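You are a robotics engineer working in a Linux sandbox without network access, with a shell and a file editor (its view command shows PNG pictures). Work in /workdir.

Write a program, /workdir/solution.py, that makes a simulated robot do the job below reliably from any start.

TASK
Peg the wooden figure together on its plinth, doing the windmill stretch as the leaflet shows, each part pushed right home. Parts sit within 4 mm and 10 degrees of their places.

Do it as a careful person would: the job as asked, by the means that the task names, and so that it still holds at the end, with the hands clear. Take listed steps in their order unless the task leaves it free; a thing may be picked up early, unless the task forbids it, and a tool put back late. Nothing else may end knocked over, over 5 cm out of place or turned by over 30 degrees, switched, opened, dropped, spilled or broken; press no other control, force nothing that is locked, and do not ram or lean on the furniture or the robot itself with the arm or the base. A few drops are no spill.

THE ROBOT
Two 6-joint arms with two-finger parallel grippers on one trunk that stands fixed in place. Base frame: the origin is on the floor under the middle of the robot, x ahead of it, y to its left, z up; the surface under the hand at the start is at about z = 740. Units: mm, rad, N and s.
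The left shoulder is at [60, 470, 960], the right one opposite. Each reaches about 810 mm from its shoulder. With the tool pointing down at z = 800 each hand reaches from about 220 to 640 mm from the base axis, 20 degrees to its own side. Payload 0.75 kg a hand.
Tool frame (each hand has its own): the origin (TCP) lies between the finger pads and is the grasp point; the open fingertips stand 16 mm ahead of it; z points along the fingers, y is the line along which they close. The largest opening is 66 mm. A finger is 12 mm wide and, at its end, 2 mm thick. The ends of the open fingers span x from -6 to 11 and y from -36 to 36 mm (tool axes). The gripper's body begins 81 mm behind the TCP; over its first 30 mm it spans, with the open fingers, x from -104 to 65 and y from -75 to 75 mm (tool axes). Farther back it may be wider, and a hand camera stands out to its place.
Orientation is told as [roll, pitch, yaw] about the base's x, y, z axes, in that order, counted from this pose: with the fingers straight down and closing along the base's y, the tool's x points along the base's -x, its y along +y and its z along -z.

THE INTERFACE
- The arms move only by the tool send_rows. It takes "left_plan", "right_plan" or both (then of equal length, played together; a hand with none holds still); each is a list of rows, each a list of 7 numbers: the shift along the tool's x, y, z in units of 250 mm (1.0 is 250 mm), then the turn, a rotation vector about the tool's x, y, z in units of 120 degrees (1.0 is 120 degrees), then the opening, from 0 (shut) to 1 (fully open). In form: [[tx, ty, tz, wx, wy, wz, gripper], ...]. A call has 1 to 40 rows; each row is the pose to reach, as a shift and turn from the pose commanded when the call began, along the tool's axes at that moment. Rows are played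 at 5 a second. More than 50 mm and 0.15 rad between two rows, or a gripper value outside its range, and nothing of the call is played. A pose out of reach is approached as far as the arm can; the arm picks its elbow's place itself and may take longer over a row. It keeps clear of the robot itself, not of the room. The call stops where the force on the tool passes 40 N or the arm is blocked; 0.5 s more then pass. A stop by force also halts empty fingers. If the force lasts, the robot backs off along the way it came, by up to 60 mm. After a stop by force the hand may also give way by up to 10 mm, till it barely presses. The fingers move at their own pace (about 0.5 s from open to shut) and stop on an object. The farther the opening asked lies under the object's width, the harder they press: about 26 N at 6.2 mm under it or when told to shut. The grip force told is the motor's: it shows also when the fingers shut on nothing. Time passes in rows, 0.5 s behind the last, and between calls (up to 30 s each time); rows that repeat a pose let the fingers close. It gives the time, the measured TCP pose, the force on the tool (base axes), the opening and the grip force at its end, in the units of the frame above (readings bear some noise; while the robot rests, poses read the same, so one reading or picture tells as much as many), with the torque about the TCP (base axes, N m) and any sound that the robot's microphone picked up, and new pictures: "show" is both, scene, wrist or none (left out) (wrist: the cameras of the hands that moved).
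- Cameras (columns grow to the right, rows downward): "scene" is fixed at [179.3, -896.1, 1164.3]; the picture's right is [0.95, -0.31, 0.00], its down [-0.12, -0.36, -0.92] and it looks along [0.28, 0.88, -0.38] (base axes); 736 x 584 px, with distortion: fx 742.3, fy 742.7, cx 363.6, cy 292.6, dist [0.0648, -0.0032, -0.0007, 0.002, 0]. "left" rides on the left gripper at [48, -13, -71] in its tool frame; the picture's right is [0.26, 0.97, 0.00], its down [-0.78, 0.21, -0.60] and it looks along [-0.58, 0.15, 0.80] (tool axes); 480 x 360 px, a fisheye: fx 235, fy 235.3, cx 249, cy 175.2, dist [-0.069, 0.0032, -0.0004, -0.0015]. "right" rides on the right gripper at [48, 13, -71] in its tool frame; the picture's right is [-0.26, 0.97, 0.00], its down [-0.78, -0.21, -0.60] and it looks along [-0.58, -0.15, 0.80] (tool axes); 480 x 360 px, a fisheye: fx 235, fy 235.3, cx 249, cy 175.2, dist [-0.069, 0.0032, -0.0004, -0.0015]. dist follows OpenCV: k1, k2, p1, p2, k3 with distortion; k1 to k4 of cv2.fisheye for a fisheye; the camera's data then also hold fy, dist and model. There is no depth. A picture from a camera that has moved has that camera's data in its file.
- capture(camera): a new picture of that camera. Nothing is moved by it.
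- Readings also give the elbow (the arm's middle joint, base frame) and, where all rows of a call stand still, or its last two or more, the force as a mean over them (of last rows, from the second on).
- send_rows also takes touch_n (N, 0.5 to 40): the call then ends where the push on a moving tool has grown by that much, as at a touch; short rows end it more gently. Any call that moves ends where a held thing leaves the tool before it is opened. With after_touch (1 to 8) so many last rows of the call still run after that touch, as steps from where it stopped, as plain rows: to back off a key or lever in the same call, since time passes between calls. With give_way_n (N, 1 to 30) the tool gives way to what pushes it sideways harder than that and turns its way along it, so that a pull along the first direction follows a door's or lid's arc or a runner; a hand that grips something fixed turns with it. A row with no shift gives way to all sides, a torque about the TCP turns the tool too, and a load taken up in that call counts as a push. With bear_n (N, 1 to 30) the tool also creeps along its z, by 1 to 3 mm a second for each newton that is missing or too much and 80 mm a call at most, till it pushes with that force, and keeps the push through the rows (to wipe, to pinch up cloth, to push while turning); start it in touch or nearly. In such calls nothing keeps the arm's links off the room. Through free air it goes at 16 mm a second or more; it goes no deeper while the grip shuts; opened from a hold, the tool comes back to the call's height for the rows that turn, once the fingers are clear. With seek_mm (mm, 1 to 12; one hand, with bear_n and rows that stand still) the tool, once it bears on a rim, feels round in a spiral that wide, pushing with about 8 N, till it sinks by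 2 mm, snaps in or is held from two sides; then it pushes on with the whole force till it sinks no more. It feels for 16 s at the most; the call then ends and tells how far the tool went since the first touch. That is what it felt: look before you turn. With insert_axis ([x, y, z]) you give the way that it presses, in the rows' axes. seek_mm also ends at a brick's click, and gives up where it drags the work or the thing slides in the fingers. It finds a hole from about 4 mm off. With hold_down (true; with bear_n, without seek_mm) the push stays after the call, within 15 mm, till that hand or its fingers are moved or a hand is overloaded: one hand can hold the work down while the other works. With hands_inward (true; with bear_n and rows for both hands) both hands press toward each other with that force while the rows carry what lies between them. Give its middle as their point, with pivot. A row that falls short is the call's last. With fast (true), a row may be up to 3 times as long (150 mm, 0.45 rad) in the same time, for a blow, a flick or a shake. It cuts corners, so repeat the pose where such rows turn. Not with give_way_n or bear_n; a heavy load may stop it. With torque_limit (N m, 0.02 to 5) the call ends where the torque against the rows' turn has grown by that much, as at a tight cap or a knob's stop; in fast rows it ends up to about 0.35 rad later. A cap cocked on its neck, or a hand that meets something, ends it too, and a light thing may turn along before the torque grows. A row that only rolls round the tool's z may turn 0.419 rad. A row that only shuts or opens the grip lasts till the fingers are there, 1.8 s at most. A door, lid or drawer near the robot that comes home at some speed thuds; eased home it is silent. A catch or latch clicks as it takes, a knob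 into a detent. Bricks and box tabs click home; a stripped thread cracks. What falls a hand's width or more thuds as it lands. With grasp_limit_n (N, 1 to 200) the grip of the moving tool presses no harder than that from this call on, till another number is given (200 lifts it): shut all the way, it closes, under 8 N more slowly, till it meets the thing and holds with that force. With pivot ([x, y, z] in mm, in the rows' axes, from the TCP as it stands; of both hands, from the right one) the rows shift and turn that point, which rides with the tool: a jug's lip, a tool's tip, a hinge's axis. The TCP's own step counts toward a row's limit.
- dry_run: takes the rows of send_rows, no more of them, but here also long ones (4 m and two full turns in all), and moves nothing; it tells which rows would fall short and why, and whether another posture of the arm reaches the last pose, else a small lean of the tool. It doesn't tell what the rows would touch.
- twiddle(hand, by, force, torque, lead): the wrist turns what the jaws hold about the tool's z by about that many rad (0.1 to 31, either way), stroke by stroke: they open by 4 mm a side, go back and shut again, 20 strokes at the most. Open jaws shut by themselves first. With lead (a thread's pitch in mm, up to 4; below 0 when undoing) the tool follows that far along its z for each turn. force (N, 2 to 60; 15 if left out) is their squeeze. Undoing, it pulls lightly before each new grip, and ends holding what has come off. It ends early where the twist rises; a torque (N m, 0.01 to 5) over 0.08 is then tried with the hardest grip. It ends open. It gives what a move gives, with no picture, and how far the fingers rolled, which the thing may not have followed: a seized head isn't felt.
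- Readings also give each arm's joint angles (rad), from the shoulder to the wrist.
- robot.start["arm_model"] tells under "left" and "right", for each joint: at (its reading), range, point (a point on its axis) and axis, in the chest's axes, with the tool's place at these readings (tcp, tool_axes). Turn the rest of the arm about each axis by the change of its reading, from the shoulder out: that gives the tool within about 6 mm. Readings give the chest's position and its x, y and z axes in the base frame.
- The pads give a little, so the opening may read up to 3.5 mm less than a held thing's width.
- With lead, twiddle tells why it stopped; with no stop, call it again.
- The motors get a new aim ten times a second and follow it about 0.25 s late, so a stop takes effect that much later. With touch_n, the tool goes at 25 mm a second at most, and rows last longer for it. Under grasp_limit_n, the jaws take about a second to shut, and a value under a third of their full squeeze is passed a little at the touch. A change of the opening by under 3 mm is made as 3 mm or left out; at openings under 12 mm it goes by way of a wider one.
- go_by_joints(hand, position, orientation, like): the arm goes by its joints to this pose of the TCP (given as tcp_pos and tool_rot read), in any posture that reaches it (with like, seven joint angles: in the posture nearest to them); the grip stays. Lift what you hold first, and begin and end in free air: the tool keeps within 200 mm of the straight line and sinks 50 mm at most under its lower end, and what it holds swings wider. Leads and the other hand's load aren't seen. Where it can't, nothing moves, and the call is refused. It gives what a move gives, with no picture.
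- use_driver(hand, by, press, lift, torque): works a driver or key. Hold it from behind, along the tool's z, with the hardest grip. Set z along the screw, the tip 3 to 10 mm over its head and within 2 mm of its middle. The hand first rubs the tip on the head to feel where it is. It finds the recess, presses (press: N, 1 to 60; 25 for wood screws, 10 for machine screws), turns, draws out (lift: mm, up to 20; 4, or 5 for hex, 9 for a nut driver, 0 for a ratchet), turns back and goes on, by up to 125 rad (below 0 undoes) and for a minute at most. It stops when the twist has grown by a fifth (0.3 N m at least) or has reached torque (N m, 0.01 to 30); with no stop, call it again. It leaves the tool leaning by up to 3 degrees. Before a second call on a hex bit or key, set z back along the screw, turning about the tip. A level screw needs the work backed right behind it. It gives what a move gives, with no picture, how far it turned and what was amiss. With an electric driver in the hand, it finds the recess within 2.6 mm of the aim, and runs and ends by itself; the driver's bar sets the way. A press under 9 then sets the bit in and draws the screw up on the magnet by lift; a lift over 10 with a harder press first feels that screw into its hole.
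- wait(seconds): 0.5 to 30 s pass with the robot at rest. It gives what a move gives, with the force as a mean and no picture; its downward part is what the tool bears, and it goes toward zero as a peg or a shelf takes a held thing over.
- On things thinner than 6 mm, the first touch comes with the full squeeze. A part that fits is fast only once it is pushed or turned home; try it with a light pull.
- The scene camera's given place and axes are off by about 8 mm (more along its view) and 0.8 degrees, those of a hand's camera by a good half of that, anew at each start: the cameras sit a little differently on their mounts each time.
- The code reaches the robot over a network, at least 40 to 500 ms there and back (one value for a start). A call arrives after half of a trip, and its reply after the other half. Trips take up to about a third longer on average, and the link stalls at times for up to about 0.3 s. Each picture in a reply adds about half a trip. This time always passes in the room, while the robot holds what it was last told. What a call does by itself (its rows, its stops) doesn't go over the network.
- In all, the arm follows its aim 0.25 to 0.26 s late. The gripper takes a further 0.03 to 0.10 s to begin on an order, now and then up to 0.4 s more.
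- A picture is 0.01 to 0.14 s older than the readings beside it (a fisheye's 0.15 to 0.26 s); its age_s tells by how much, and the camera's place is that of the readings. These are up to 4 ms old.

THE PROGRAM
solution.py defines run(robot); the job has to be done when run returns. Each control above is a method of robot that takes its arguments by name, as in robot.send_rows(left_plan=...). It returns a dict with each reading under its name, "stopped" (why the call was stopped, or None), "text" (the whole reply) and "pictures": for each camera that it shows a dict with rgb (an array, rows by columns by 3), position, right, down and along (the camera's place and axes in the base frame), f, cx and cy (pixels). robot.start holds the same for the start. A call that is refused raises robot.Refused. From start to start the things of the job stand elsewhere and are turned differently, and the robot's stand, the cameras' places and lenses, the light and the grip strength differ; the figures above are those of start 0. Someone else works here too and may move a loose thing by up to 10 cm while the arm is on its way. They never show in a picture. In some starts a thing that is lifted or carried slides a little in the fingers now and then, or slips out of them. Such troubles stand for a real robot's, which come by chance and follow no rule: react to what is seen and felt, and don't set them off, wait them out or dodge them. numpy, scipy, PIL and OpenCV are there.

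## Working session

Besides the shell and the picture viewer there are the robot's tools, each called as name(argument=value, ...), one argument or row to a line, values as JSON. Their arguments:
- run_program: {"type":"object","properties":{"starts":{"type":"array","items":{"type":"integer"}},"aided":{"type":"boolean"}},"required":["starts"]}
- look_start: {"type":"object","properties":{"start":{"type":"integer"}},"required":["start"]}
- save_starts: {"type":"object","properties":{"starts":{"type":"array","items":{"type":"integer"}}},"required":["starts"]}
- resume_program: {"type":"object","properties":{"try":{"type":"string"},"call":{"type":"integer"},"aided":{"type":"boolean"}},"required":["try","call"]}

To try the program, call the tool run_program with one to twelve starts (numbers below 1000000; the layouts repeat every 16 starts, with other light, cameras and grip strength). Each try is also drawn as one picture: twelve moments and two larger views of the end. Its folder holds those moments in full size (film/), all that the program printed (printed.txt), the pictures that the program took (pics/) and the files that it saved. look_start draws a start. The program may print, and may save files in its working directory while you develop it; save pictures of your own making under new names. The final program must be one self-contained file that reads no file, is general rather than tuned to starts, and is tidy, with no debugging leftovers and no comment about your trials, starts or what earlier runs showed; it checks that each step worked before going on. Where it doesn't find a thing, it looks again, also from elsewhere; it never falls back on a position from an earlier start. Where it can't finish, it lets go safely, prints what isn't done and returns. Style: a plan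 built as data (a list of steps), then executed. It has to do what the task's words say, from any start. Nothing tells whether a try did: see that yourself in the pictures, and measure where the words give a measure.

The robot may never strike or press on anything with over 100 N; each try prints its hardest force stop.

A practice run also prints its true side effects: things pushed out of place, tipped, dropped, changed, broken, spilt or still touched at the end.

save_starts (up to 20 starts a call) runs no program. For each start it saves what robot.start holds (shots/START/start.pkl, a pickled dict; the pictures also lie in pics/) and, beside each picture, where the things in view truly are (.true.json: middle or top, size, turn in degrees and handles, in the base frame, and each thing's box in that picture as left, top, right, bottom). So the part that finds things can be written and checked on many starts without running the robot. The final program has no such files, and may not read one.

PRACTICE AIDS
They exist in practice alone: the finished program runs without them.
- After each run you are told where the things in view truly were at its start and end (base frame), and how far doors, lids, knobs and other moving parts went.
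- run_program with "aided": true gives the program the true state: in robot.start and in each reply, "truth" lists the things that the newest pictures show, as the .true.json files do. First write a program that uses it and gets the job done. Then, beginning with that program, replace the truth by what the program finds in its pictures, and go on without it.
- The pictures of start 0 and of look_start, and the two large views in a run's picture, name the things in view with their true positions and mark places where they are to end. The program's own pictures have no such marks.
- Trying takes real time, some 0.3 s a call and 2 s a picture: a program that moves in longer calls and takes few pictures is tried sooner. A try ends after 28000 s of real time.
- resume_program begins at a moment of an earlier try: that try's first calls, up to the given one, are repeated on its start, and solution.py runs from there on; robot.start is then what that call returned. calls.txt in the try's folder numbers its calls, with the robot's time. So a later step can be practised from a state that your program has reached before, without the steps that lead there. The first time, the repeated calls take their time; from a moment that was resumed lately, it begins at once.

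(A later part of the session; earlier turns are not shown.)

```bash
cd /workdir && cat dev/kit.py dev/belief.py dev/arm.py
```

```text
from cam import *

# ---------------------------------------------------------------- the kit and the hands, as shapes

# A part's frame lies in the mouth of its hole (between the two of the hip block), with z up the hole.
PEG_LENGTH = 11
BOARD_THICKNESS = 9
BOARD_MIDDLE, BOARD_HALF = np.array([25, 0]), np.array([170, 300])
STUBS = [(15, 260), (15, -250), (5, -150), (-75, 150), (-75, -250), (-85, 245), (-90, -150),
         (140, 265), (150, -255), (50, 175), (140, -112), (140, -178)]
ALONG_X = frame(R=np.array([[0, 0, 1], [1, 0, 0], [0, 1, 0.0]]))


def peg(z, at=(0, 0)):
    return lathe([(z, 3.9), (z + 10.1, 3.9), (z + 10.9, 3.1)], WOOD, frame([*at, 0]), 16)


def limb(levels, radii, colours):
    return lathe(list(zip(levels, radii)), colours)


def board_lofts():
    slab = Loft([-BOARD_THICKNESS, -0.8, 0], [oblong(*BOARD_HALF, BOARD_MIDDLE)] * 3, [BROWN, GREEN])
    post = lathe([(0, 8.7), (60.5, 8.7)], WOOD, frame([150, 175, 0]), 16)
    stubs = [(*at, 0) for at in STUBS] + [(150, 175, 60.5)]
    return [slab, post] + [lathe([(0, 3.3), (6.4, 3.3)], WOOD, frame(at), 12) for at in stubs]


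def plinth_lofts():
    squares = [block(3.9, 3.9, 18, 29, WOOD, (55, y)) for y in (33, -33)]
    return [block(95, 75, 0, 15.3, BROWN), block(85, 65, 15.3, 18.1, BLACK), peg(18, (-45, 0))] + squares


def shoe_lofts():
    sole, ankle = oval(31.1, 15, 2.7, (-14, 0)), oval(12.2, 11.5, 2.7, (0.5, 0))
    return [Loft([0, 4.2, 12.6, 24], [sole, sole, sole, ankle], [WHITE, BLUE, BLUE]), peg(24)]


def hip_lofts():
    halves = [(21.9, 53.9), (22.1, 54.9), (22.6, 55.5), (22.9, 54.6), (21.4, 50.7), (20.1, 44.3)]
    return [Loft([0, 4, 12, 22, 30, 34.3], [oval(a, b, 3.2, count=48) for a, b in halves], BLACK), peg(34)]


def trunk_lofts():
    def body(sections, power):
        outlines = [oval(half, (top - low) / 2, power, (0, (top + low) / 2), 48) for _, half, low, top in sections]
        return Loft([section[0] for section in sections], outlines, NAVY, ALONG_X)

    chest = body([(-22.6, 9.5, 44.4, 71.3), (-18, 21.8, 22.8, 90.7), (-6, 25, 17, 95.9), (10, 25.4, 18.6, 97.7),
                  (30, 27.5, 24.5, 95.8), (50, 30.3, 30.1, 93.8), (73.8, 39.9, 40.4, 93)], 3.3)
    seat = body([(73, 40.7, 60.1, 90.8), (85, 41.4, 60.4, 90.8), (100, 40.9, 60.2, 88.1), (110, 38.5, 60.4, 84.2),
                 (118, 35.3, 60.4, 79.8), (124.9, 25.3, 60.4, 68.3)], 4.3)
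    neck = ALONG_X @ frame([0, 57.4, 0])
    return [chest, seat, limb([0, 20, 87, 106.2], [15.5, 17, 18.3, 15.8], NAVY), peg(106),
            lathe([(-28.8, 7.7), (-22, 7.7)], WOOD, neck, 16), lathe([(-44.8, 4), (-28.8, 4)], WOOD, neck, 16)]


def finger_lofts(side):
    sections = [(-70, -18.8, 17.3, 9.5, 24.8), (-52, -23.3, 22.8, 6.8, 27.6), (-48, -25.3, 26.5, 6.5, 27.3),
                (-43, -25.1, 26.3, 6.6, 26.1), (-38, -22.6, 24.8, 5.9, 24.7), (-33, -20.6, 20.9, 5.3, 23),
                (-25, -17.2, 16.6, 4.3, 21.2), (-10, -12.2, 13.5, 2.9, 14.8), (3, -7.2, 11, 1.5, 8.7),
                (16, -1.6, 8.8, -0.4, 2.1)]
    outlines = [oblong((x1 - x0) / 2, (y1 - y0) / 2, ((x0 + x1) / 2, side * (y0 + y1) / 2))
                for _, x0, x1, y0, y1 in sections]
    return [Loft([section[0] for section in sections], outlines, BLACK)]


SHAPES = {
    'board': Shape(board_lofts(), 4, 3),
    'plinth': Shape(plinth_lofts(), 2, 1.5),
    'shoe': Shape(shoe_lofts()),
    'shin': Shape([limb([0, 12, 28, 44, 56, 66.2], [10.3, 10.4, 13, 15.6, 14.5, 13.4], WOOD), peg(66)]),
    'thigh': Shape([limb([0, 12, 26, 42, 58, 70.2], [13.9, 15.2, 17, 19.1, 20.3, 20.2], BLACK), peg(70)]),
    'hip block': Shape(hip_lofts()),
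    'pegged arm': Shape([limb([0, 4, 12, 20, 28, 34, 46, 58, 68, 78, 88, 100, 114, 126, 134.3],
                              [13.1, 14.2, 14, 12.2, 8.7, 8, 9.3, 11, 11.1, 9.7, 10.2, 11.7, 12.8, 12.4, 12.3],
                              WOOD), peg(134)]),
    'trunk': Shape(trunk_lofts(), 2, 1.5),
    'wristband arm': Shape([limb([0, 10, 24, 38, 50, 62, 76, 86.6, 92.6, 95, 101, 107, 114, 121, 126, 128],
                                 [11.9, 12.4, 12.6, 11.1, 9.6, 11, 10, 8.8, 8, 7.6, 9.5, 11.8, 11.3, 9.7, 6.5, 3.6],
                                 [WOOD] * 7 + [BLACK] + [WOOD] * 7)]),
    'head': Shape([limb([0, 4, 10, 16, 24, 28, 34, 40, 45, 52, 57, 60, 62],
                        [7.7, 13.7, 18.1, 20.5, 21.3, 20.8, 19.5, 16.7, 12.1, 10.2, 9.9, 7.8, 4.1],
                        [WOOD] * 4 + [HAIR] * 8)]),
    'finger +': Shape(finger_lofts(1)),
    'finger -': Shape(finger_lofts(-1)),
}
ROUND = {'shin', 'thigh', 'pegged arm', 'wristband arm', 'head'}
from kit import *

# ---------------------------------------------------------------- what is known, and how well


def doubt(mm, rad):
    return np.r_[np.broadcast_to(mm, 3), np.broadcast_to(rad, 3)].astype(float)


class Belief:
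    """One joint Gaussian over the errors of the arms, the cameras and the things."""

    def __init__(self):
        self.covariance, self.members = np.zeros((0, 0)), []

    def enrol(self, member, deviations):
        start = len(self.covariance)
        self.covariance = np.pad(self.covariance, (0, len(deviations)))
        self.members.append(member)
        slots = slice(start, len(self.covariance))
        self.fade(slots, 0, deviations)
        return slots

    def fade(self, slots, share, deviations):
        """Keeps a share of what is known of these errors, and adds new ones."""
        self.covariance[slots] *= share
        self.covariance[:, slots] *= share
        self.covariance[slots, slots] += np.diag(np.square(deviations) + 1e-10)

    def link(self, view, thing):
        """How the errors nudge a thing against the camera of a view."""
        return thing.jacobian() - lever(thing.pose[:3, 3] - view.pose[:3, 3]) @ view.camera.jacobian()

    def absorb(self, views, things, blockers, reach=24):
        """Fits everything to the edges that the views show of the things; gives the last traces."""
        prior, moved = np.linalg.inv(self.covariance), np.zeros(len(self.covariance))
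        pairs = [(view, thing, self.link(view, thing)) for view in views for thing in things if view.covers(thing)]
        traces, information = [], prior
        for round_number in range(8):
            traces = [Trace(view, thing, blockers, link @ self.covariance @ link.T, reach) for view, thing, link in pairs]
            for sharpness in (0.8, 0.5, 0.35, 0.25):
                information, gradient = prior.copy(), prior @ moved
                for trace, (_, _, link) in zip(traces, pairs):
                    weight, pull = trace.evidence(sharpness)
                    information += link.T @ weight @ link
                    gradient += link.T @ pull
                step = -np.linalg.solve(information, gradient)
                moved += step
                for member in self.members:
                    member.correct(step[member.slots])
                for view in views:
                    view.pose = view.camera.pose
            widest = max([trace.reach for trace in traces], default=0)
            if widest <= 3 and round_number:
                break
            reach = max(3, int(widest * 0.62))
        covariance = np.linalg.inv(information)
        self.covariance = (covariance + covariance.T) / 2
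        return traces


class Thing:
    """A frame, with or without a shape, at an uncertain place on its carrier (the room if None)."""

    def __init__(self, belief, kind, place, deviations=None, carrier=None):
        self.belief, self.kind, self.shape = belief, kind, SHAPES.get(kind)
        self.place, self.carrier = place, carrier
        self.slots = None if deviations is None else belief.enrol(self, deviations)

    @property
    def pose(self):
        return self.place if self.carrier is None else self.carrier.pose @ self.place

    def put(self, carrier, pose, deviations):
        """Forgets what was known: the thing is about at this pose, and rides on this carrier from now on."""
        self.carrier, self.place = carrier, inverse(carrier.pose) @ pose
        self.belief.fade(self.slots, 0, deviations)

    def loosen(self, deviations):
        self.belief.fade(self.slots, 1, deviations)

    def correct(self, step):
        self.place = nudged(self.place, step)

    def jacobian(self):
        outer, J = np.eye(4), np.zeros((6, len(self.belief.covariance)))
        if self.carrier is not None:
            outer = self.carrier.pose
            J = lever(outer[:3, :3] @ self.place[:3, 3]) @ self.carrier.jacobian()
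        if self.slots is not None:
            J[:, self.slots] = np.kron(np.eye(2), outer[:3, :3])
        return J

    def hides(self, points, eye):
        back = inverse(self.pose)
        return self.shape.hides(carry(back, points), carry(back, eye))

    def distance(self, points):
        return self.shape.distance(carry(inverse(self.pose), points))

    @property
    def middle(self):
        return carry(self.pose, self.shape.centre)
from belief import *

# ---------------------------------------------------------------- the arms

UPPER_ARM, UPPER_ARM_BEND, FOREARM, HAND_LENGTH = 305.85, 0.196, 300.0, 199.74
FULL_OPENING = 66.0
JOINT_SIGNS = {'left': np.array([-1, 1, 1, -1, 1, -1]), 'right': np.ones(6)}
# One posture family, kept off the straight elbow and the straight wrist.
JOINT_LOW, JOINT_HIGH = np.array([[-2.9, -1.3, 0.58, -2.85, 0.25, -2.9], [2.9, 1.15, 2.85, 2.85, 2.05, 2.9]])
# How far friction lets each joint trail its aim.
PLAY = np.array([0.002, 0.018, 0.008, 0.004, 0.003, 0.005])


def linkage(q):
    """Tool frame, elbow, wrist and joint axes for joint angles, counted from the shoulder."""
    q = np.moveaxis(np.asarray(q, float), -1, 0)
    waist = rot_z(q[0])
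    elbow = (waist @ rot_y(q[1] + UPPER_ARM_BEND))[..., 2] * UPPER_ARM
    forearm = waist @ rot_y(q[1] + q[2]) @ rot_z(q[3])
    wrist = elbow + forearm[..., 2] * FOREARM
    R = forearm @ rot_y(q[4]) @ rot_z(q[5])
    axes = [waist[..., 2], waist[..., 1], waist[..., 1], forearm[..., 2], forearm[..., 1], R[..., 2]]
    return frame(wrist + R[..., 2] * HAND_LENGTH, R), elbow, wrist, axes


def linkage_angles(tool):
    """The joint angles that give these tool frames, counted from the shoulder; NaN out of reach."""
    x, y, z = np.moveaxis(tool[..., :3, 3] - tool[..., :3, 2] * HAND_LENGTH, -1, 0)
    far = np.sqrt(x * x + y * y + z * z)
    with np.errstate(invalid='ignore'):
        rise = np.arccos((UPPER_ARM ** 2 + far ** 2 - FOREARM ** 2) / (2 * UPPER_ARM * far))
        bend = np.arccos((far ** 2 - UPPER_ARM ** 2 - FOREARM ** 2) / (2 * UPPER_ARM * FOREARM))
    waist, shoulder = np.arctan2(y, x), np.arctan2(np.hypot(x, y), z) - rise - UPPER_ARM_BEND
    elbow = bend + UPPER_ARM_BEND
    M = np.swapaxes(rot_z(waist) @ rot_y(shoulder + elbow), -1, -2) @ tool[..., :3, :3]
    return np.stack([waist, shoulder, elbow, np.arctan2(M[..., 1, 2], M[..., 0, 2]),
                     np.arccos(np.clip(M[..., 2, 2], -1, 1)), np.arctan2(M[..., 2, 1], -M[..., 2, 0])], -1)


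def joint_slopes(q):
    """How each joint nudges the tool."""
    tool, elbow, wrist, axes = linkage(q)
    points = np.array([np.zeros(3), np.zeros(3), elbow, elbow, wrist, wrist])
    return np.c_[np.cross(axes, tool[:3, 3] - points), axes].T


def joint_margin(q):
    """How far the joints stay inside their range; negative outside it or out of reach."""
    return np.nan_to_num(np.minimum(q - JOINT_LOW, JOINT_HIGH - q), nan=-9).min(-1)


def stride(a, b):
    """The way from one frame to another, in millimetres of shift and radians of turn."""
    step = gap(b, a)
    return np.linalg.norm(step[:3]), np.linalg.norm(step[3:])


def subdivided(path, mm, rad):
    """The joint path after its first point, in steps of at most this much shift and turn of the tool."""
    steps = []
    for a, b in zip(path[:-1], path[1:]):
        tools = linkage(np.linspace(a, b, 7))[0]
        shift, angle = 6 * np.max([stride(*pair) for pair in zip(tools[:-1], tools[1:])], 0)
        count = int(np.ceil(max(shift / mm, angle / rad, np.abs(b - a).max() / (1.5 * rad), 1e-6)))
        steps.extend(np.linspace(a, b, count + 1)[1:])
    return np.array(steps)


def balls_in(x, y, z, radius):
    """Balls that fill a box."""
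    spans = [np.linspace(a + radius, b - radius, int(np.ceil((b - a - 2 * radius) / (1.3 * radius))) + 1)
             for a, b in (x, y, z)]
    centres = np.stack(np.meshgrid(*spans), -1).reshape(-1, 3)
    return np.c_[centres, np.full(len(centres), 1.15 * radius)]


def thinned(points, spacing):
    return points[np.unique(np.rint(points / spacing), axis=0, return_index=True)[1]]


PALM = np.concatenate([balls_in((-24, 26), (-76, 76), (-100, -74), 13), balls_in((24, 64), (-24, 24), (-90, -68), 11),
                       balls_in((-104, 20), (-24, 24), (-137, -89), 24), balls_in((-32, 32), (-32, 32), (-225, -120), 32)])
FINGER = thinned(SHAPES['finger +'].points, 7)


def hand_balls(opening):
    finger = np.c_[FINGER + (0, opening / 2, 0), np.zeros(len(FINGER))]
    return np.concatenate([PALM, finger, finger * (1, -1, 1, 1)])


class Arm:
    """An arm with what is known of its errors: joint zeros, the shoulder's shift and lean, and a local rest."""

    LASTING = np.array([0.02, 0.02, 0.02, 0.045, 0.045, 0.045, 6, 6, 6, 0.008, 0.008])
    LOCAL = doubt(0.8, 0.002)

    def __init__(self, belief, hand, start):
        self.belief, self.hand = belief, hand
        self.side = 1 if hand == 'left' else -1
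        self.shoulder = start['chest position'] + np.array(start['arm_model'][hand]['point'][1])
        self.errors, self.slack = np.zeros(17), np.zeros(6)
        self.slots = belief.enrol(self, np.r_[self.LASTING, self.LOCAL])
        self.fingers = [Thing(belief, kind, np.eye(4), carrier=self) for kind in ('finger +', 'finger -')]
        self.q, self.held, self.opening_asked = None, None, FULL_OPENING
        self.read(start)
        told = shifted(linkage(self.q)[0], self.shoulder)
        self.camera = Thing(belief, 'camera', inverse(told) @ told_pose(start['pictures'][hand]), doubt(3, 0.007), self)

    def read(self, reply):
        """Takes in the readings; the finer position reading makes up for the rounding of the joint angles."""
        q = np.delete(reply[self.hand + '_joint angles'], 2) * JOINT_SIGNS[self.hand]
        miss = reply[self.hand + '_tcp_pos'] - self.shoulder - linkage(q)[0][:3, 3]
        J = joint_slopes(q)[:3]
        q = q + J.T @ np.linalg.solve(J @ J.T + 150 ** 2 * np.eye(3), miss)
        if self.q is not None:
            shift, angle = stride(linkage(self.q)[0], linkage(q)[0])
            share = np.exp(-(shift + 200 * angle) / 150)
            self.errors[11:] *= share
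            self.belief.fade(slice(self.slots.stop - 6, self.slots.stop), share,
                             self.LOCAL * np.sqrt(1.02 - share ** 2))
        self.q, self.opening = q, reply[self.hand + '_gripper_width']
        self.force = np.array(reply.get(self.hand + '_mean force', reply[self.hand + '_wrist_force']))
        for finger, side in zip(self.fingers, (1, -1)):
            finger.place = frame([0, side * self.opening / 2, 0])
        self.correct(0)

    def correct(self, step):
        self.errors += step
        self.base = frame(self.shoulder + self.errors[6:9], turn([*self.errors[9:11], 0]))
        self.pose = self.pose_at(self.q)

    def jacobian(self):
        J = np.zeros((6, len(self.belief.covariance)))
        whole = lever(self.pose[:3, 3] - self.base[:3, 3])
        J[:, self.slots] = np.c_[joint_slopes(self.q + self.errors[:6]), whole[:, :5], np.eye(6)]
        return J

    def pose_at(self, q):
        return nudged(self.base @ linkage(q + self.errors[:6])[0], self.errors[11:])

    def joints_for(self, tool):
        return linkage_angles(inverse(self.base) @ nudged(tool, -self.errors[11:])) - self.errors[:6]

    def balls(self, q, opening):
        """Centres and radii of balls that cover the hand and the links, for each posture."""
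        _, elbow, wrist, _ = linkage(q + self.errors[:6])
        t = np.linspace(0, 1, 8)[:, None]
        links = np.concatenate([wrist[:, None] * (1 - t) + elbow[:, None] * t, elbow[:, None] * t], 1)
        hand = hand_balls(opening)
        return (np.concatenate([carry(self.base, links), carry(self.pose_at(q), hand[:, :3])], 1),
                np.r_[np.full(16, 42.0), hand[:, 3]])

    def aims(self, path):
        """The aims that lead the joints along a path in spite of their play, the present aim first."""
        at, aims = self.q, [self.q + self.slack]
        for q in path:
            moves = np.abs(q - at) > 0.0006
            self.slack = np.where(moves, PLAY * np.sign(q - at), self.slack)
            at = np.where(moves, q, at)
            aims.append(at + self.slack)
        return np.array(aims)

    def rows(self, start, aims):
        steps = inverse(linkage(start)[0]) @ linkage(aims)[0]
        return [[*(step[:3, 3] / 250), *(turn_of(step) / np.radians(120)), self.opening_asked / FULL_OPENING]
                for step in steps]
```

```bash
cd /workdir && cat dev/world.py dev/room.py dev/holds.py
```

```text
from arm import *

# ---------------------------------------------------------------- the robot and what it sees


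class Trouble(Exception):
    """A step did not work as planned."""


class World:
    """The robot, its cameras and the kit, kept up to date from every reply and picture."""

    def __init__(self, robot):
        self.robot, self.belief = robot, Belief()
        self.arms = {hand: Arm(self.belief, hand, robot.start) for hand in ('left', 'right')}
        self.cameras = {hand: arm.camera for hand, arm in self.arms.items()}
        self.cameras['scene'] = Thing(self.belief, 'camera', told_pose(robot.start['pictures']['scene']), doubt(8, 0.012))
        self.greens, self.things = {}, []
        self.board = self.plinth = None

    def other(self, arm):
        return self.arms['left' if arm.hand == 'right' else 'right']

    def add(self, kind, carrier, pose, deviations):
        place = pose if carrier is None else inverse(carrier.pose) @ pose
        self.things.append(Thing(self.belief, kind, place, deviations, carrier))
        return self.things[-1]

    def view(self, name, picture=None, masked=True):
        """A picture of that camera, with the robot taken out of it."""
        if picture is None:
            picture = self.robot.capture(camera=name)['pictures'][name]
        view = View(picture, self.cameras[name], self.greens.get(name))
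        for arm in self.arms.values():
            if arm.hand != name:
                centres, radii = arm.balls(arm.q[None], arm.opening)
                view.mask_balls(np.c_[centres[0], radii + 4][radii > 0])
            for finger in arm.fingers if masked else ():
                loft = finger.shape.lofts[0]
                for low, high in zip(loft.levels[:-1], loft.levels[1:]):
                    points = finger.shape.points[np.abs(finger.shape.points[:, 2] - (low + high) / 2) <= (high - low) / 2]
                    view.mask(carry(finger.pose, points), 2)
        return view

    def look(self, *names):
        views = [self.view(name) for name in names]
        self.traces = self.belief.absorb(views, self.things, self.things)
        return views

    def find_fingers(self, arm):
        """Learns how the hand's camera sits on its mount from where it sees the fingers."""
        view = self.view(arm.hand, masked=False)
        self.traces = self.belief.absorb([view], arm.fingers, arm.fingers)

    def send(self, arm, rows, **options):
        reply = self.robot.send_rows(**{arm.hand + '_plan': rows}, **options)
        for each in self.arms.values():
            each.read(reply)
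        return reply

    def move(self, arm, path, pace=30, rest=1, corners=False, **options):
        """Leads the arm along a joint path at this many millimetres a row; gives why it stopped early, if it did."""
        aims = arm.aims(subdivided(np.array([arm.q, *np.repeat(path, 1 + corners, 0)]), pace, pace / 250))
        aims = np.concatenate([aims[:1], subdivided(aims, 45, 0.135), np.repeat(aims[-1:], rest, 0)])
        for first in range(0, len(aims) - 1, 40):
            reply = self.send(arm, arm.rows(aims[first], aims[first + 1:first + 41]), **options)
            if reply['stopped']:
                return reply['stopped']
        return None

    def line(self, arm, goal):
        """The joint path that takes the tool straight to the goal."""
        step = gap(goal, arm.pose)
        count = int(max(np.linalg.norm(step[:3]) / 10, np.linalg.norm(step[3:]) / 0.05)) + 1
        path = arm.joints_for(np.array([nudged(arm.pose, step * (i + 1) / count) for i in range(count)]))
        if joint_margin(path).min() < -0.13 or np.abs(np.diff([arm.q, *path], axis=0)).max() > 0.7:
            raise Trouble(f'the {arm.hand} arm cannot reach that far')
        return path

    def glide(self, arm, goal, pace=12, **options):
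        return self.move(arm, self.line(arm, goal), pace, **options)

    def set_fingers(self, arm, opening, **options):
        arm.opening_asked = float(np.clip(opening, 0, FULL_OPENING))
        return self.send(arm, arm.rows(arm.q, np.array([arm.q] * 2)), **options)
from world import *

# ---------------------------------------------------------------- keeping clear

ROOMY = 22
SKINS = {kind: thinned(shape.points, 7) for kind, shape in SHAPES.items() if kind != 'board'}


def surroundings(world, points, slim):
    """Distance from the table, the leaflets behind the board, the things beside it and the robot's stand."""
    x, y, z = np.moveaxis(carry(inverse(world.board.pose), points), -1, 0)
    over_board = (np.abs(x - BOARD_MIDDLE[0]) < BOARD_HALF[0] + 3) & (np.abs(y - BOARD_MIDDLE[1]) < BOARD_HALF[1] + 3)
    ground = np.where(over_board, z, z + BOARD_THICKNESS)
    leaflets = 0.87 * (215 + 60 * slim + 0.55 * z - x)
    beside = np.maximum(y + 345 + 60 * slim, z - 45)
    stand = np.maximum(points[..., 0] - 190, points[..., 2] - 840)
    return np.minimum(np.minimum(ground, leaflets), np.minimum(beside, stand))


def room_for(world, points, radii, ignore=()):
    """The least distance of each set of balls from the surroundings and from all things that nobody holds."""
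    room = surroundings(world, points, radii == 0) - radii
    for thing in world.things:
        if thing in ignore or isinstance(thing.carrier, Arm):
            continue
        local = carry(inverse(thing.pose), points)
        near = np.maximum(thing.shape.low - local, local - thing.shape.high).max(-1) - radii < ROOMY + 5
        if near.any():
            room[near] = np.minimum(room[near], thing.shape.distance(local[near]) - np.broadcast_to(radii, near.shape)[near])
    return np.minimum(room.min(-1), ROOMY + 5)


def room_between(points, radii, others, other_radii):
    big, other_big = radii > 0, other_radii > 0
    others = np.concatenate([others[other_big], thinned(others[~other_big], 25)])
    other_radii = np.r_[other_radii[other_big], np.full(len(others) - other_big.sum(), 14)]
    keep = big | (np.arange(len(radii)) % 4 == 0)
    far = cdist(points[:, keep].reshape(-1, 3), others) - other_radii
    return (far.min(1).reshape(len(points), -1) - radii[keep]).min(1)


def with_load(arm, q, opening, load):
    points, radii = arm.balls(q, opening)
    if load is not None:
        kind, grip = load
        points = np.concatenate([points, carry(arm.pose_at(q) @ grip, SKINS[kind])], 1)
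        radii = np.r_[radii, np.zeros(len(SKINS[kind]))]
    return points, radii


def load_of(arm):
    return None if arm.held is None else (arm.held.kind, arm.held.place)


def room_of(world, arm, q):
    """The room that the arm and its load have in each posture, the other arm standing as it does."""
    other = world.other(arm)
    points, radii = with_load(arm, q, arm.opening, load_of(arm))
    others, other_radii = with_load(other, other.q[None], other.opening, load_of(other))
    return np.minimum(room_for(world, points, radii), room_between(points, radii, others[0], other_radii) - 15)


# ---------------------------------------------------------------- routes

JOINT_REACH = np.array([600, 600, 450, 200, 230, 110])


def way_length(a, b):
    return np.linalg.norm((b - a) * JOINT_REACH, axis=-1)


def route(world, arm, goal):
    """Corners of a clear joint path to the goal; it may be tighter than usual only near its two ends."""
    start, rng = arm.q, np.random.default_rng(0)
    at_start, at_goal = room_of(world, arm, np.array([start, goal]))

    def is_clear(a, b):
        q = np.linspace(a, b, int(way_length(a, b) / 14) + 2)
        needed = np.minimum(at_start + 0.15 * way_length(q, start), at_goal + 0.15 * way_length(q, goal)) - 3
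        needed = np.minimum(needed, ROOMY)
        return all((room_of(world, arm, q[i::3]) >= needed[i::3]).all() for i in range(min(3, len(q))))

    def ways_out(q):
        tool = arm.pose_at(q)
        shifts = [np.array([0, 0, up]) - back * tool[:3, 2] for back in (0, 50, 110) for up in (0, 50, 110, 190)]
        return [way for way in arm.joints_for(shifted(tool, np.array(shifts[1:]))) if joint_margin(way) > -0.05]

    nodes = [start, goal, *ways_out(start), *ways_out(goal)]
    checked = {}
    for extra in (0, 20, 40, 80, 120):
        centres = np.linspace(start, goal, 5)[rng.integers(5, size=extra * 2)] - (0, 0.35, 0, 0, 0, 0)
        fresh = np.clip(centres + rng.normal(size=centres.shape) * (0.3, 0.35, 0.4, 0.4, 0.4, 0.4), JOINT_LOW, JOINT_HIGH)
        if extra:
            nodes.extend(fresh[room_of(world, arm, fresh) > ROOMY][:extra])
        points = np.array(nodes)
        lengths = way_length(points[:, None], points) + 60
        for _ in range(120):
            for pair, clear in checked.items():
                if not clear:
                    lengths[pair] = lengths[pair[::-1]] = np.inf
            far, before = dijkstra(lengths, indices=1, return_predecessors=True)
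            if np.isinf(far[0]):
                break
            order = [0]
            while order[-1] != 1:
                order.append(before[order[-1]])
            for pair in zip(order[:-1], order[1:]):
                if pair not in checked:
                    checked[pair] = is_clear(*points[list(pair)])
                if not checked[pair]:
                    break
            else:
                return points[order[1:]]
    raise Trouble(f'there is no clear way for the {arm.hand} arm')


def travel(world, arm, goal):
    stopped = world.move(arm, route(world, arm, goal), 26 if arm.held else 36, rest=2, corners=True)
    if stopped:
        raise Trouble(f'the {arm.hand} arm was stopped on its way')
from room import *

# ---------------------------------------------------------------- ways to hold the parts

DOWN = np.diag([-1.0, 1, -1])
PAD = np.array([2, 0, 5])


class Hold:
    """Where the tool stands in a part's frame, how wide the part is there, and how much the hold is disliked."""

    def __init__(self, at, width, tilt, cost, heading=0, flip=False):
        R = rot_z(np.radians(heading)) @ rot_y(-np.radians(tilt)) @ DOWN @ rot_z(np.pi * flip)
        self.tool, self.width, self.cost = frame(at - R @ PAD, R), width, cost
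        self.opening = min(FULL_OPENING, width + 22)
        self.tilt, self.flip, self.at = tilt, flip, at


def round_holds(heights, tilts, best):
    return [Hold((0, 0, z), width, tilt, extra + abs(tilt - best) / 12) for z, width, extra in heights for tilt in tilts]


HOLDS = {
    'shoe': [Hold((-4, 0, 14.5), 30, tilt, abs(tilt - 35) / 12 + 3 * flip, flip=flip)
             for tilt in (-30, -15, 0, 15, 25, 35, 45) for flip in (False, True)],
    'shin': round_holds([(46, 31, 0)], (0, 15, 30, 40, 50, 60, 70), 45),
    'thigh': round_holds([(48, 40, 0)], (0, 15, 30, 40, 50, 60, 70), 45),
    'hip block': [Hold((0, 0, 19), 46, tilt, abs(tilt - 30) / 12, heading=90) for tilt in (0, 15, 30, 40, 50)],
    'pegged arm': round_holds([(66, 22, 0), (112, 26, 2)], (30, 45, 55, 65, 75, 85), 65),
    'trunk': [Hold((36, 0, 68), 57, tilt, abs(tilt - 20) / 12 + flip, flip=flip)
              for tilt in (-30, -15, 0, 15, 30, 45, 60) for flip in (False, True)],
    'wristband arm': round_holds([(62, 22, 0), (28, 25, 1)], (45, 55, 65, 75, 85), 65),
    'head': round_holds([(27, 42, 0)], (0, 15, 30, 45, 60), 15),
}
SPINS = {kind: frame(R=rot_z(np.arange(count) * 2 * np.pi / count))
         for kind in HOLDS for count in [24 if kind in ROUND else 2 if kind == 'hip block' else 1]}
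BACK, RISE = 50, 32


def stances(world, arm, part, hold, pose, way, ignore=(), limit=4):
    """The least awkward spins of a hold on a part at this pose, as (cost, spin).

    The hand must be able to come and go along its fingers, and to carry the part out along the given way.
    """
    spins = SPINS[part.kind]
    tools = pose @ spins @ hold.tool
    back = -tools[:, :3, 2]
    q = arm.joints_for(np.stack([tools, shifted(tools, back * BACK / 2), shifted(tools, back * BACK),
                                 shifted(tools, way * RISE / 2), shifted(tools, way * RISE)], 1))
    margin = joint_margin(q).min(1)
    costs = 6 * np.maximum(0, 0.3 - margin) / 0.3 + 0.5 * np.abs(q[:, 0, 3]) + 0.2 * np.abs(q[:, 0, 5])
    found = []
    for i in np.argsort(np.where(margin > 0, costs, np.inf))[:(margin > 0).sum()]:
        if len(found) >= limit and costs[i] > min(found)[0]:
            break
        points, radii = arm.balls(q[i], hold.opening)
        palm = radii > 0
        room = min(room_for(world, points[:, palm], radii[palm], [part, *ignore]).min() - 3,
                   room_for(world, points[:, ~palm], radii[~palm], [part, *ignore]).min() + 3)
        if room > 3:
            found.append((costs[i] + 8 * (max(0, 16 - room) / 13) ** 2, i))
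    return [(cost, spins[i]) for cost, i in sorted(found)]
```

```bash
cd /workdir && cat dev/tap.py dev/exp1.py solution.py; cat /tmp/b.py
```

```text
"""Development only: logs calls, draws overlays, compares with the truth."""
import pickle, time, os, numpy as np, cv2
from world import *
KIND={'toy shoe':'shoe','figure shin':'shin','figure thigh':'thigh','hip block':'hip block','pegged arm':'pegged arm','figure trunk':'trunk','wristband arm':'wristband arm','figure head':'head'}
np.set_printoptions(precision=1,suppress=True,linewidth=200)
class Tap:
    def __init__(s,robot):
        s._r=robot; s.start=robot.start; s.Refused=robot.Refused; s.log=[('start',{},robot.start)]; s.last=robot.start; s.f=open('notes.txt','w'); s.t0=time.time(); s.seen={}
    def __getattr__(s,name):
        def call(**k):
            r=getattr(s._r,name)(**k); s.log.append((name,k,r)); s.last=r
            if r.get('stopped'): s.say('   STOP',r['stopped'])
            return r
        return call
    def say(s,*a): print('[%d]'%(len(s.log)-1),*a,file=s.f,flush=True)
    def save(s): pickle.dump(s.log,open('log.pkl','wb'))
def truth_pose(t):
    k=KIND[t['name']]; R=rot_z(np.radians(t['yaw']+90))
    p=np.array(t['centre'])-R@(SHAPES[k].centre if k!='trunk' else [38,0,0]); p[2]=t['foot_top_z'][0]
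    return frame(p,R)
def overlay(view,traces,s=2):
    im=cv2.resize(view.rgb,None,fx=s,fy=s,interpolation=cv2.INTER_CUBIC)
    edge=cv2.resize(view.clear,None,fx=s,fy=s,interpolation=cv2.INTER_NEAREST); im[cv2.morphologyEx(edge,cv2.MORPH_GRADIENT,np.ones((2,2)))>0]=(0,160,160)
    for t in traces:
        if t.view is not view or not len(t.points): continue
        ok=(np.abs(t.misses())<1.3)&(t.worth>.2)
        for u,g in zip(np.rint((view.project(carry(t.thing.pose,t.points))+.5)*s-.5).astype(int),ok):
            cv2.rectangle(im,(int(u[0]),int(u[1])),(int(u[0])+1,int(u[1])+1),(0,255,0) if g else (255,0,255),-1)
    return im
def watch(tap):
    os.makedirs('ov',exist_ok=True)
    old=Belief.absorb
    def absorb(self,views,*a,**k):
        t0=time.process_time(); tr=old(self,views,*a,**k)
        for i,v in enumerate(views):
            cv2.imwrite('ov/%03d_%d.jpg'%(len(tap.log)-1,i),overlay(v,tr,2 if v.fisheye else 1)[...,::-1],[cv2.IMWRITE_JPEG_QUALITY,88])
            tap.say('   look %.1fs'%(time.process_time()-t0),' '.join('%s:%d/%d'%(t.thing.kind[:5],t.matches(),len(t.points)) for t in tr if t.view is v and len(t.points)>8))
        return tr
    Belief.absorb=absorb
from holds import *
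from tap import *
UP=np.array([0,0,1.])
def setup(robot):
    tap=Tap(robot); watch(tap); w=World(tap); T=robot.start['truth']
    o=[np.array(t['centre'])-[140,265,72] for t in T if t['name']=='pegged arm'][0]
    w.board=w.add('board',None,frame(o),doubt([8,8,5],[1e-4,1e-4,.02])); w.plinth=w.add('plinth',w.board,frame(o),doubt([1,1,.1],[1e-4,1e-4,.01]))
    for t in T:
        if t['name'] in KIND and not t['tilt']: w.add(KIND[t['name']],w.board,truth_pose(t),doubt([3,3,.3],[.005,.005,.1]))
    for a in w.arms.values(): w.find_fingers(a)
    w.belief.absorb([w.view(c,p) for c,p in robot.start['pictures'].items()],w.things,w.things)
    return tap,w
def park(w,arm):
    travel(w,arm,arm.joints_for(frame([290,arm.side*520,1040],DOWN)))
def choose(w,part,seat,arms=None):
    best=None
    for arm in arms or w.arms.values():
        for hold in HOLDS[part.kind]:
            a=stances(w,arm,part,hold,part.pose,UP,limit=1)
            b=a and stances(w,arm,part,hold,seat,seat[:3,2],limit=1)
            if b and (best is None or a[0][0]+b[0][0]+hold.cost<best[0]): best=(a[0][0]+b[0][0]+hold.cost,arm,hold,a[0][1],b[0][1])
    return best
def true_of(tap,part):
    c=[t for t in tap.last.get('truth',[]) if KIND.get(t['name'])==part.kind]
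    if not c: return None
    t=min(c,key=lambda t:np.linalg.norm(t['centre']-part.middle)); return t['centre'],'yaw',t['yaw']+90,'tilt',t['tilt'],'foot',t['foot_top_z'][0]
def settle(w,arm,goal,tol=1.2,n=4):
    for i in range(n):
        w.glide(arm,goal())
        e=gap(goal(),arm.pose); w.robot.say('   settle',e*[1,1,1,57,57,57])
        if np.linalg.norm(e[:3])<tol: break
def pick(w,arm,part,hold,spin):
    say=w.robot.say
    tool=lambda back:part.pose@spin@hold.tool@frame([0,0,-back])
    w.set_fingers(arm,hold.opening)
    travel(w,arm,arm.joints_for(tool(BACK))); w.look(arm.hand)
    w.glide(arm,tool(18)); w.look(arm.hand)
    settle(w,arm,lambda:tool(0),1.5); w.look(arm.hand); before=part.pose; say('   at grasp',gap(tool(0),arm.pose)*[1,1,1,57,57,57],true_of(w.robot,part))
    r=w.set_fingers(arm,0); r=w.set_fingers(arm,0)
    part.put(arm,before,doubt(2,.04)); arm.held=part; w.look(arm.hand)
    say('   closed',arm.opening,r[arm.hand+'_grip_force'],gap(part.pose,before)*[1,1,1,57,57,57],true_of(w.robot,part)); g=part.place
    w.glide(arm,shifted(arm.pose,UP*RISE),8); part.loosen(doubt(1,.03)); w.look(arm.hand)
    say('   lifted',arm.opening,'slip',gap(part.place,g)*[1,1,1,57,57,57],'force',arm.force,part.middle,true_of(w.robot,part))
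def rel(part,seat):
    T=inverse(seat)@part.pose
    return np.r_[T[:3,3],np.degrees([T[0,2],T[1,2],np.arctan2(T[1,0],T[0,0])])]
def insert(w,arm,part,seatplace,spin,off=(0,0),**opts):
    say=w.robot.say; seat=lambda:w.plinth.pose@seatplace
    tool=lambda z:seat()@frame([*off,z])@spin@inverse(part.place)
    travel(w,arm,arm.joints_for(tool(RISE+6))); g=part.place; part.loosen(doubt(.5,.015)); w.look(arm.hand)
    say('   above',rel(part,seat()),'slip',gap(part.place,g)*[1,1,1,57,57,57],part.middle,true_of(w.robot,part))
    for z in (22,17,14):
        w.glide(arm,tool(z),6); w.look(arm.hand); say('   at',z,rel(part,seat()),part.middle,true_of(w.robot,part),arm.force)
def down(w,arm,part,seatplace,rows=3,**opts):
    say=w.robot.say; seat=w.plinth.pose@seatplace; g=part.place
    axis=arm.pose[:3,:3].T@-seat[:3,2]
    r=w.send(arm,arm.rows(arm.q,np.array([arm.q]*rows)),insert_axis=list(axis),**opts)
    say('   down',opts,rel(part,seat),arm.force,'t',r['time'],'|',[l for l in r['text'].split('\n') if not l.startswith(('left','right','chest','time'))])
    part.loosen(doubt(2,.04)); w.look(arm.hand)
    say('   seen',rel(part,w.plinth.pose@seatplace),'slip',gap(part.place,g)*[1,1,1,57,57,57],true_of(w.robot,part))
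def release(w,arm,part,hold,seatplace):
    say=w.robot.say
    w.set_fingers(arm,hold.opening); part.put(w.plinth,part.pose,doubt(1.5,.03)); arm.held=None
    w.glide(arm,arm.pose@frame([0,0,-BACK])); w.look(arm.hand); say('   released',rel(part,w.plinth.pose@seatplace),true_of(w.robot,part))
SEATS=[('shoe',frame([55,33,18])),('shoe',frame([55,-33,18])),('shin',frame([55,33,42])),('shin',frame([55,-33,42])),('thigh',frame([55,33,108])),('thigh',frame([55,-33,108])),('hip block',frame([55,0,178])),('pegged arm',frame([-45,0,18])),('trunk',frame([-45,0,152])),('wristband arm',frame([-45,0,258])),('head',frame([-74,0,209.4],rot_y(-np.pi/2)))]
K0=np.array([150,265,227,30,60,20.])*1000
def extra(r): return [l for l in r['text'].split('\n') if not l.startswith(('left','right','chest','time'))]
def nudge(w,arm,dq,n=3):
    a=arm.q+arm.slack
    return w.send(arm,arm.rows(a,np.array([a+dq]*n)))
import sys; sys.path.insert(0,'/workdir/dev')
from exp1 import *
def run(robot):
    tap,w=setup(robot); rng=np.random.default_rng(0); D=[]
    try:
        park(w,w.arms['left'])
        for kind,sp in (SEATS[1],):
            c=[(choose(w,p,w.plinth.pose@sp,[w.arms['right']]),p) for p in w.things if p.kind==kind and p.carrier is w.board]
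            (cost,arm,hold,s0,s1),part=min([x for x in c if x[0]],key=lambda x:x[0][0])
            tap.say('==',kind,arm.hand,'tilt',hold.tilt,hold.flip,'cost',cost)
            pick(w,arm,part,hold,s0); insert(w,arm,part,sp,s1)
            seat=w.plinth.pose@sp
            tool=lambda z:seat@frame([0,0,z])@s1@inverse(part.place)
            for z in (11,9,7,5,3.5,2,1,0,-1):
                w.glide(arm,tool(z),6,rest=2); tap.say('  z',z,rel(part,seat),arm.force,extra(tap.last))
            w.look(arm.hand); tap.say(rel(part,w.plinth.pose@sp),true_of(tap,part))
            for z in (2,5,9,14):
                w.glide(arm,tool(z),6,rest=2); tap.say('  up',z,rel(part,seat),arm.force,extra(tap.last))
            w.look(arm.hand); tap.say(rel(part,w.plinth.pose@sp),true_of(tap,part))
            for z in (13,9,5,2,0,-1):
                w.glide(arm,tool(z),6,rest=2); tap.say('  z',z,rel(part,seat),arm.force,extra(tap.last))
            tot=np.zeros(6)
            for F in [8,12,16,16]+[16]*24+[22,28,32,20,10,3]:
                J=joint_slopes(arm.q); dq=0.7*J[:3].T@(arm.force-[0,0,F])/K0
                if 4<len(D)<28 and len(D)%2: dq+=rng.normal(size=6)*[.008,.004,.004,.012,.012,.012]
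                q0=arm.q; r=nudge(w,arm,dq); tot+=dq-(arm.q-q0)
                D.append((tot.copy(),J[:3].T@arm.force/1000+J[3:].T@r['right_torque']))
                tap.say('  F',F,rel(part,seat),arm.force,extra(r))
            w.look(arm.hand); tap.say(rel(part,w.plinth.pose@sp),true_of(tap,part))
            for z in (2,4,6,8,10):
                w.glide(arm,tool(z),6,rest=2); tap.say('  up',z,rel(part,seat),arm.force,extra(tap.last))
                if arm.force[2]<-14: break
            w.look(arm.hand); tap.say(rel(part,w.plinth.pose@sp),true_of(tap,part))
    finally: tap.save(); pickle.dump(D,open('D.pkl','wb'))
import sys; sys.path[:0]=['/workdir/dev','/workdir/tools']
from exp1 import *
def world_of(s):
    from summ import truth
    class F: pass
    f=F(); f.start=pickle.load(open(f'/workdir/shots/{s}/start.pkl','rb')); w=World(f); T=truth(s)
    o=[np.array(t['centre'])-[140,265,72] for t in T if t['name']=='pegged arm'][0]
    w.board=w.add('board',None,frame(o),doubt(1,.01)); w.plinth=w.add('plinth',w.board,frame(o),doubt(1,.01))
    for t in T:
        if t['name'] in KIND and not t['tilt']: w.add(KIND[t['name']],w.board,truth_pose(t),doubt(1,.01))
    return w
if __name__=='__main__':
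  for s in range(16):
    w=world_of(s); out=[]; t0=time.time()
    for kind,sp in SEATS:
        ps=[p for p in w.things if p.kind==kind and p.carrier is w.board]
        c=[(choose(w,p,w.plinth.pose@sp),p) for p in ps]; c=[x for x in c if x[0]]
        if c:
            (cost,arm,hold,s0,s1),part=min(c,key=lambda x:x[0][0]); out.append('%s:%s%d%s(%.0f)'%(kind[:4],arm.hand[0],hold.tilt,'f'*hold.flip,cost))
        else:
            out.append(kind[:4]+(':----' if ps else ':tilt')); part=ps[0] if ps else w.add(kind,w.board,np.eye(4),doubt(1,.01))
        part.put(w.plinth,w.plinth.pose@sp,doubt(1,.01))
    print(s,*out,'%.0fs'%(time.time()-t0),flush=True)
```

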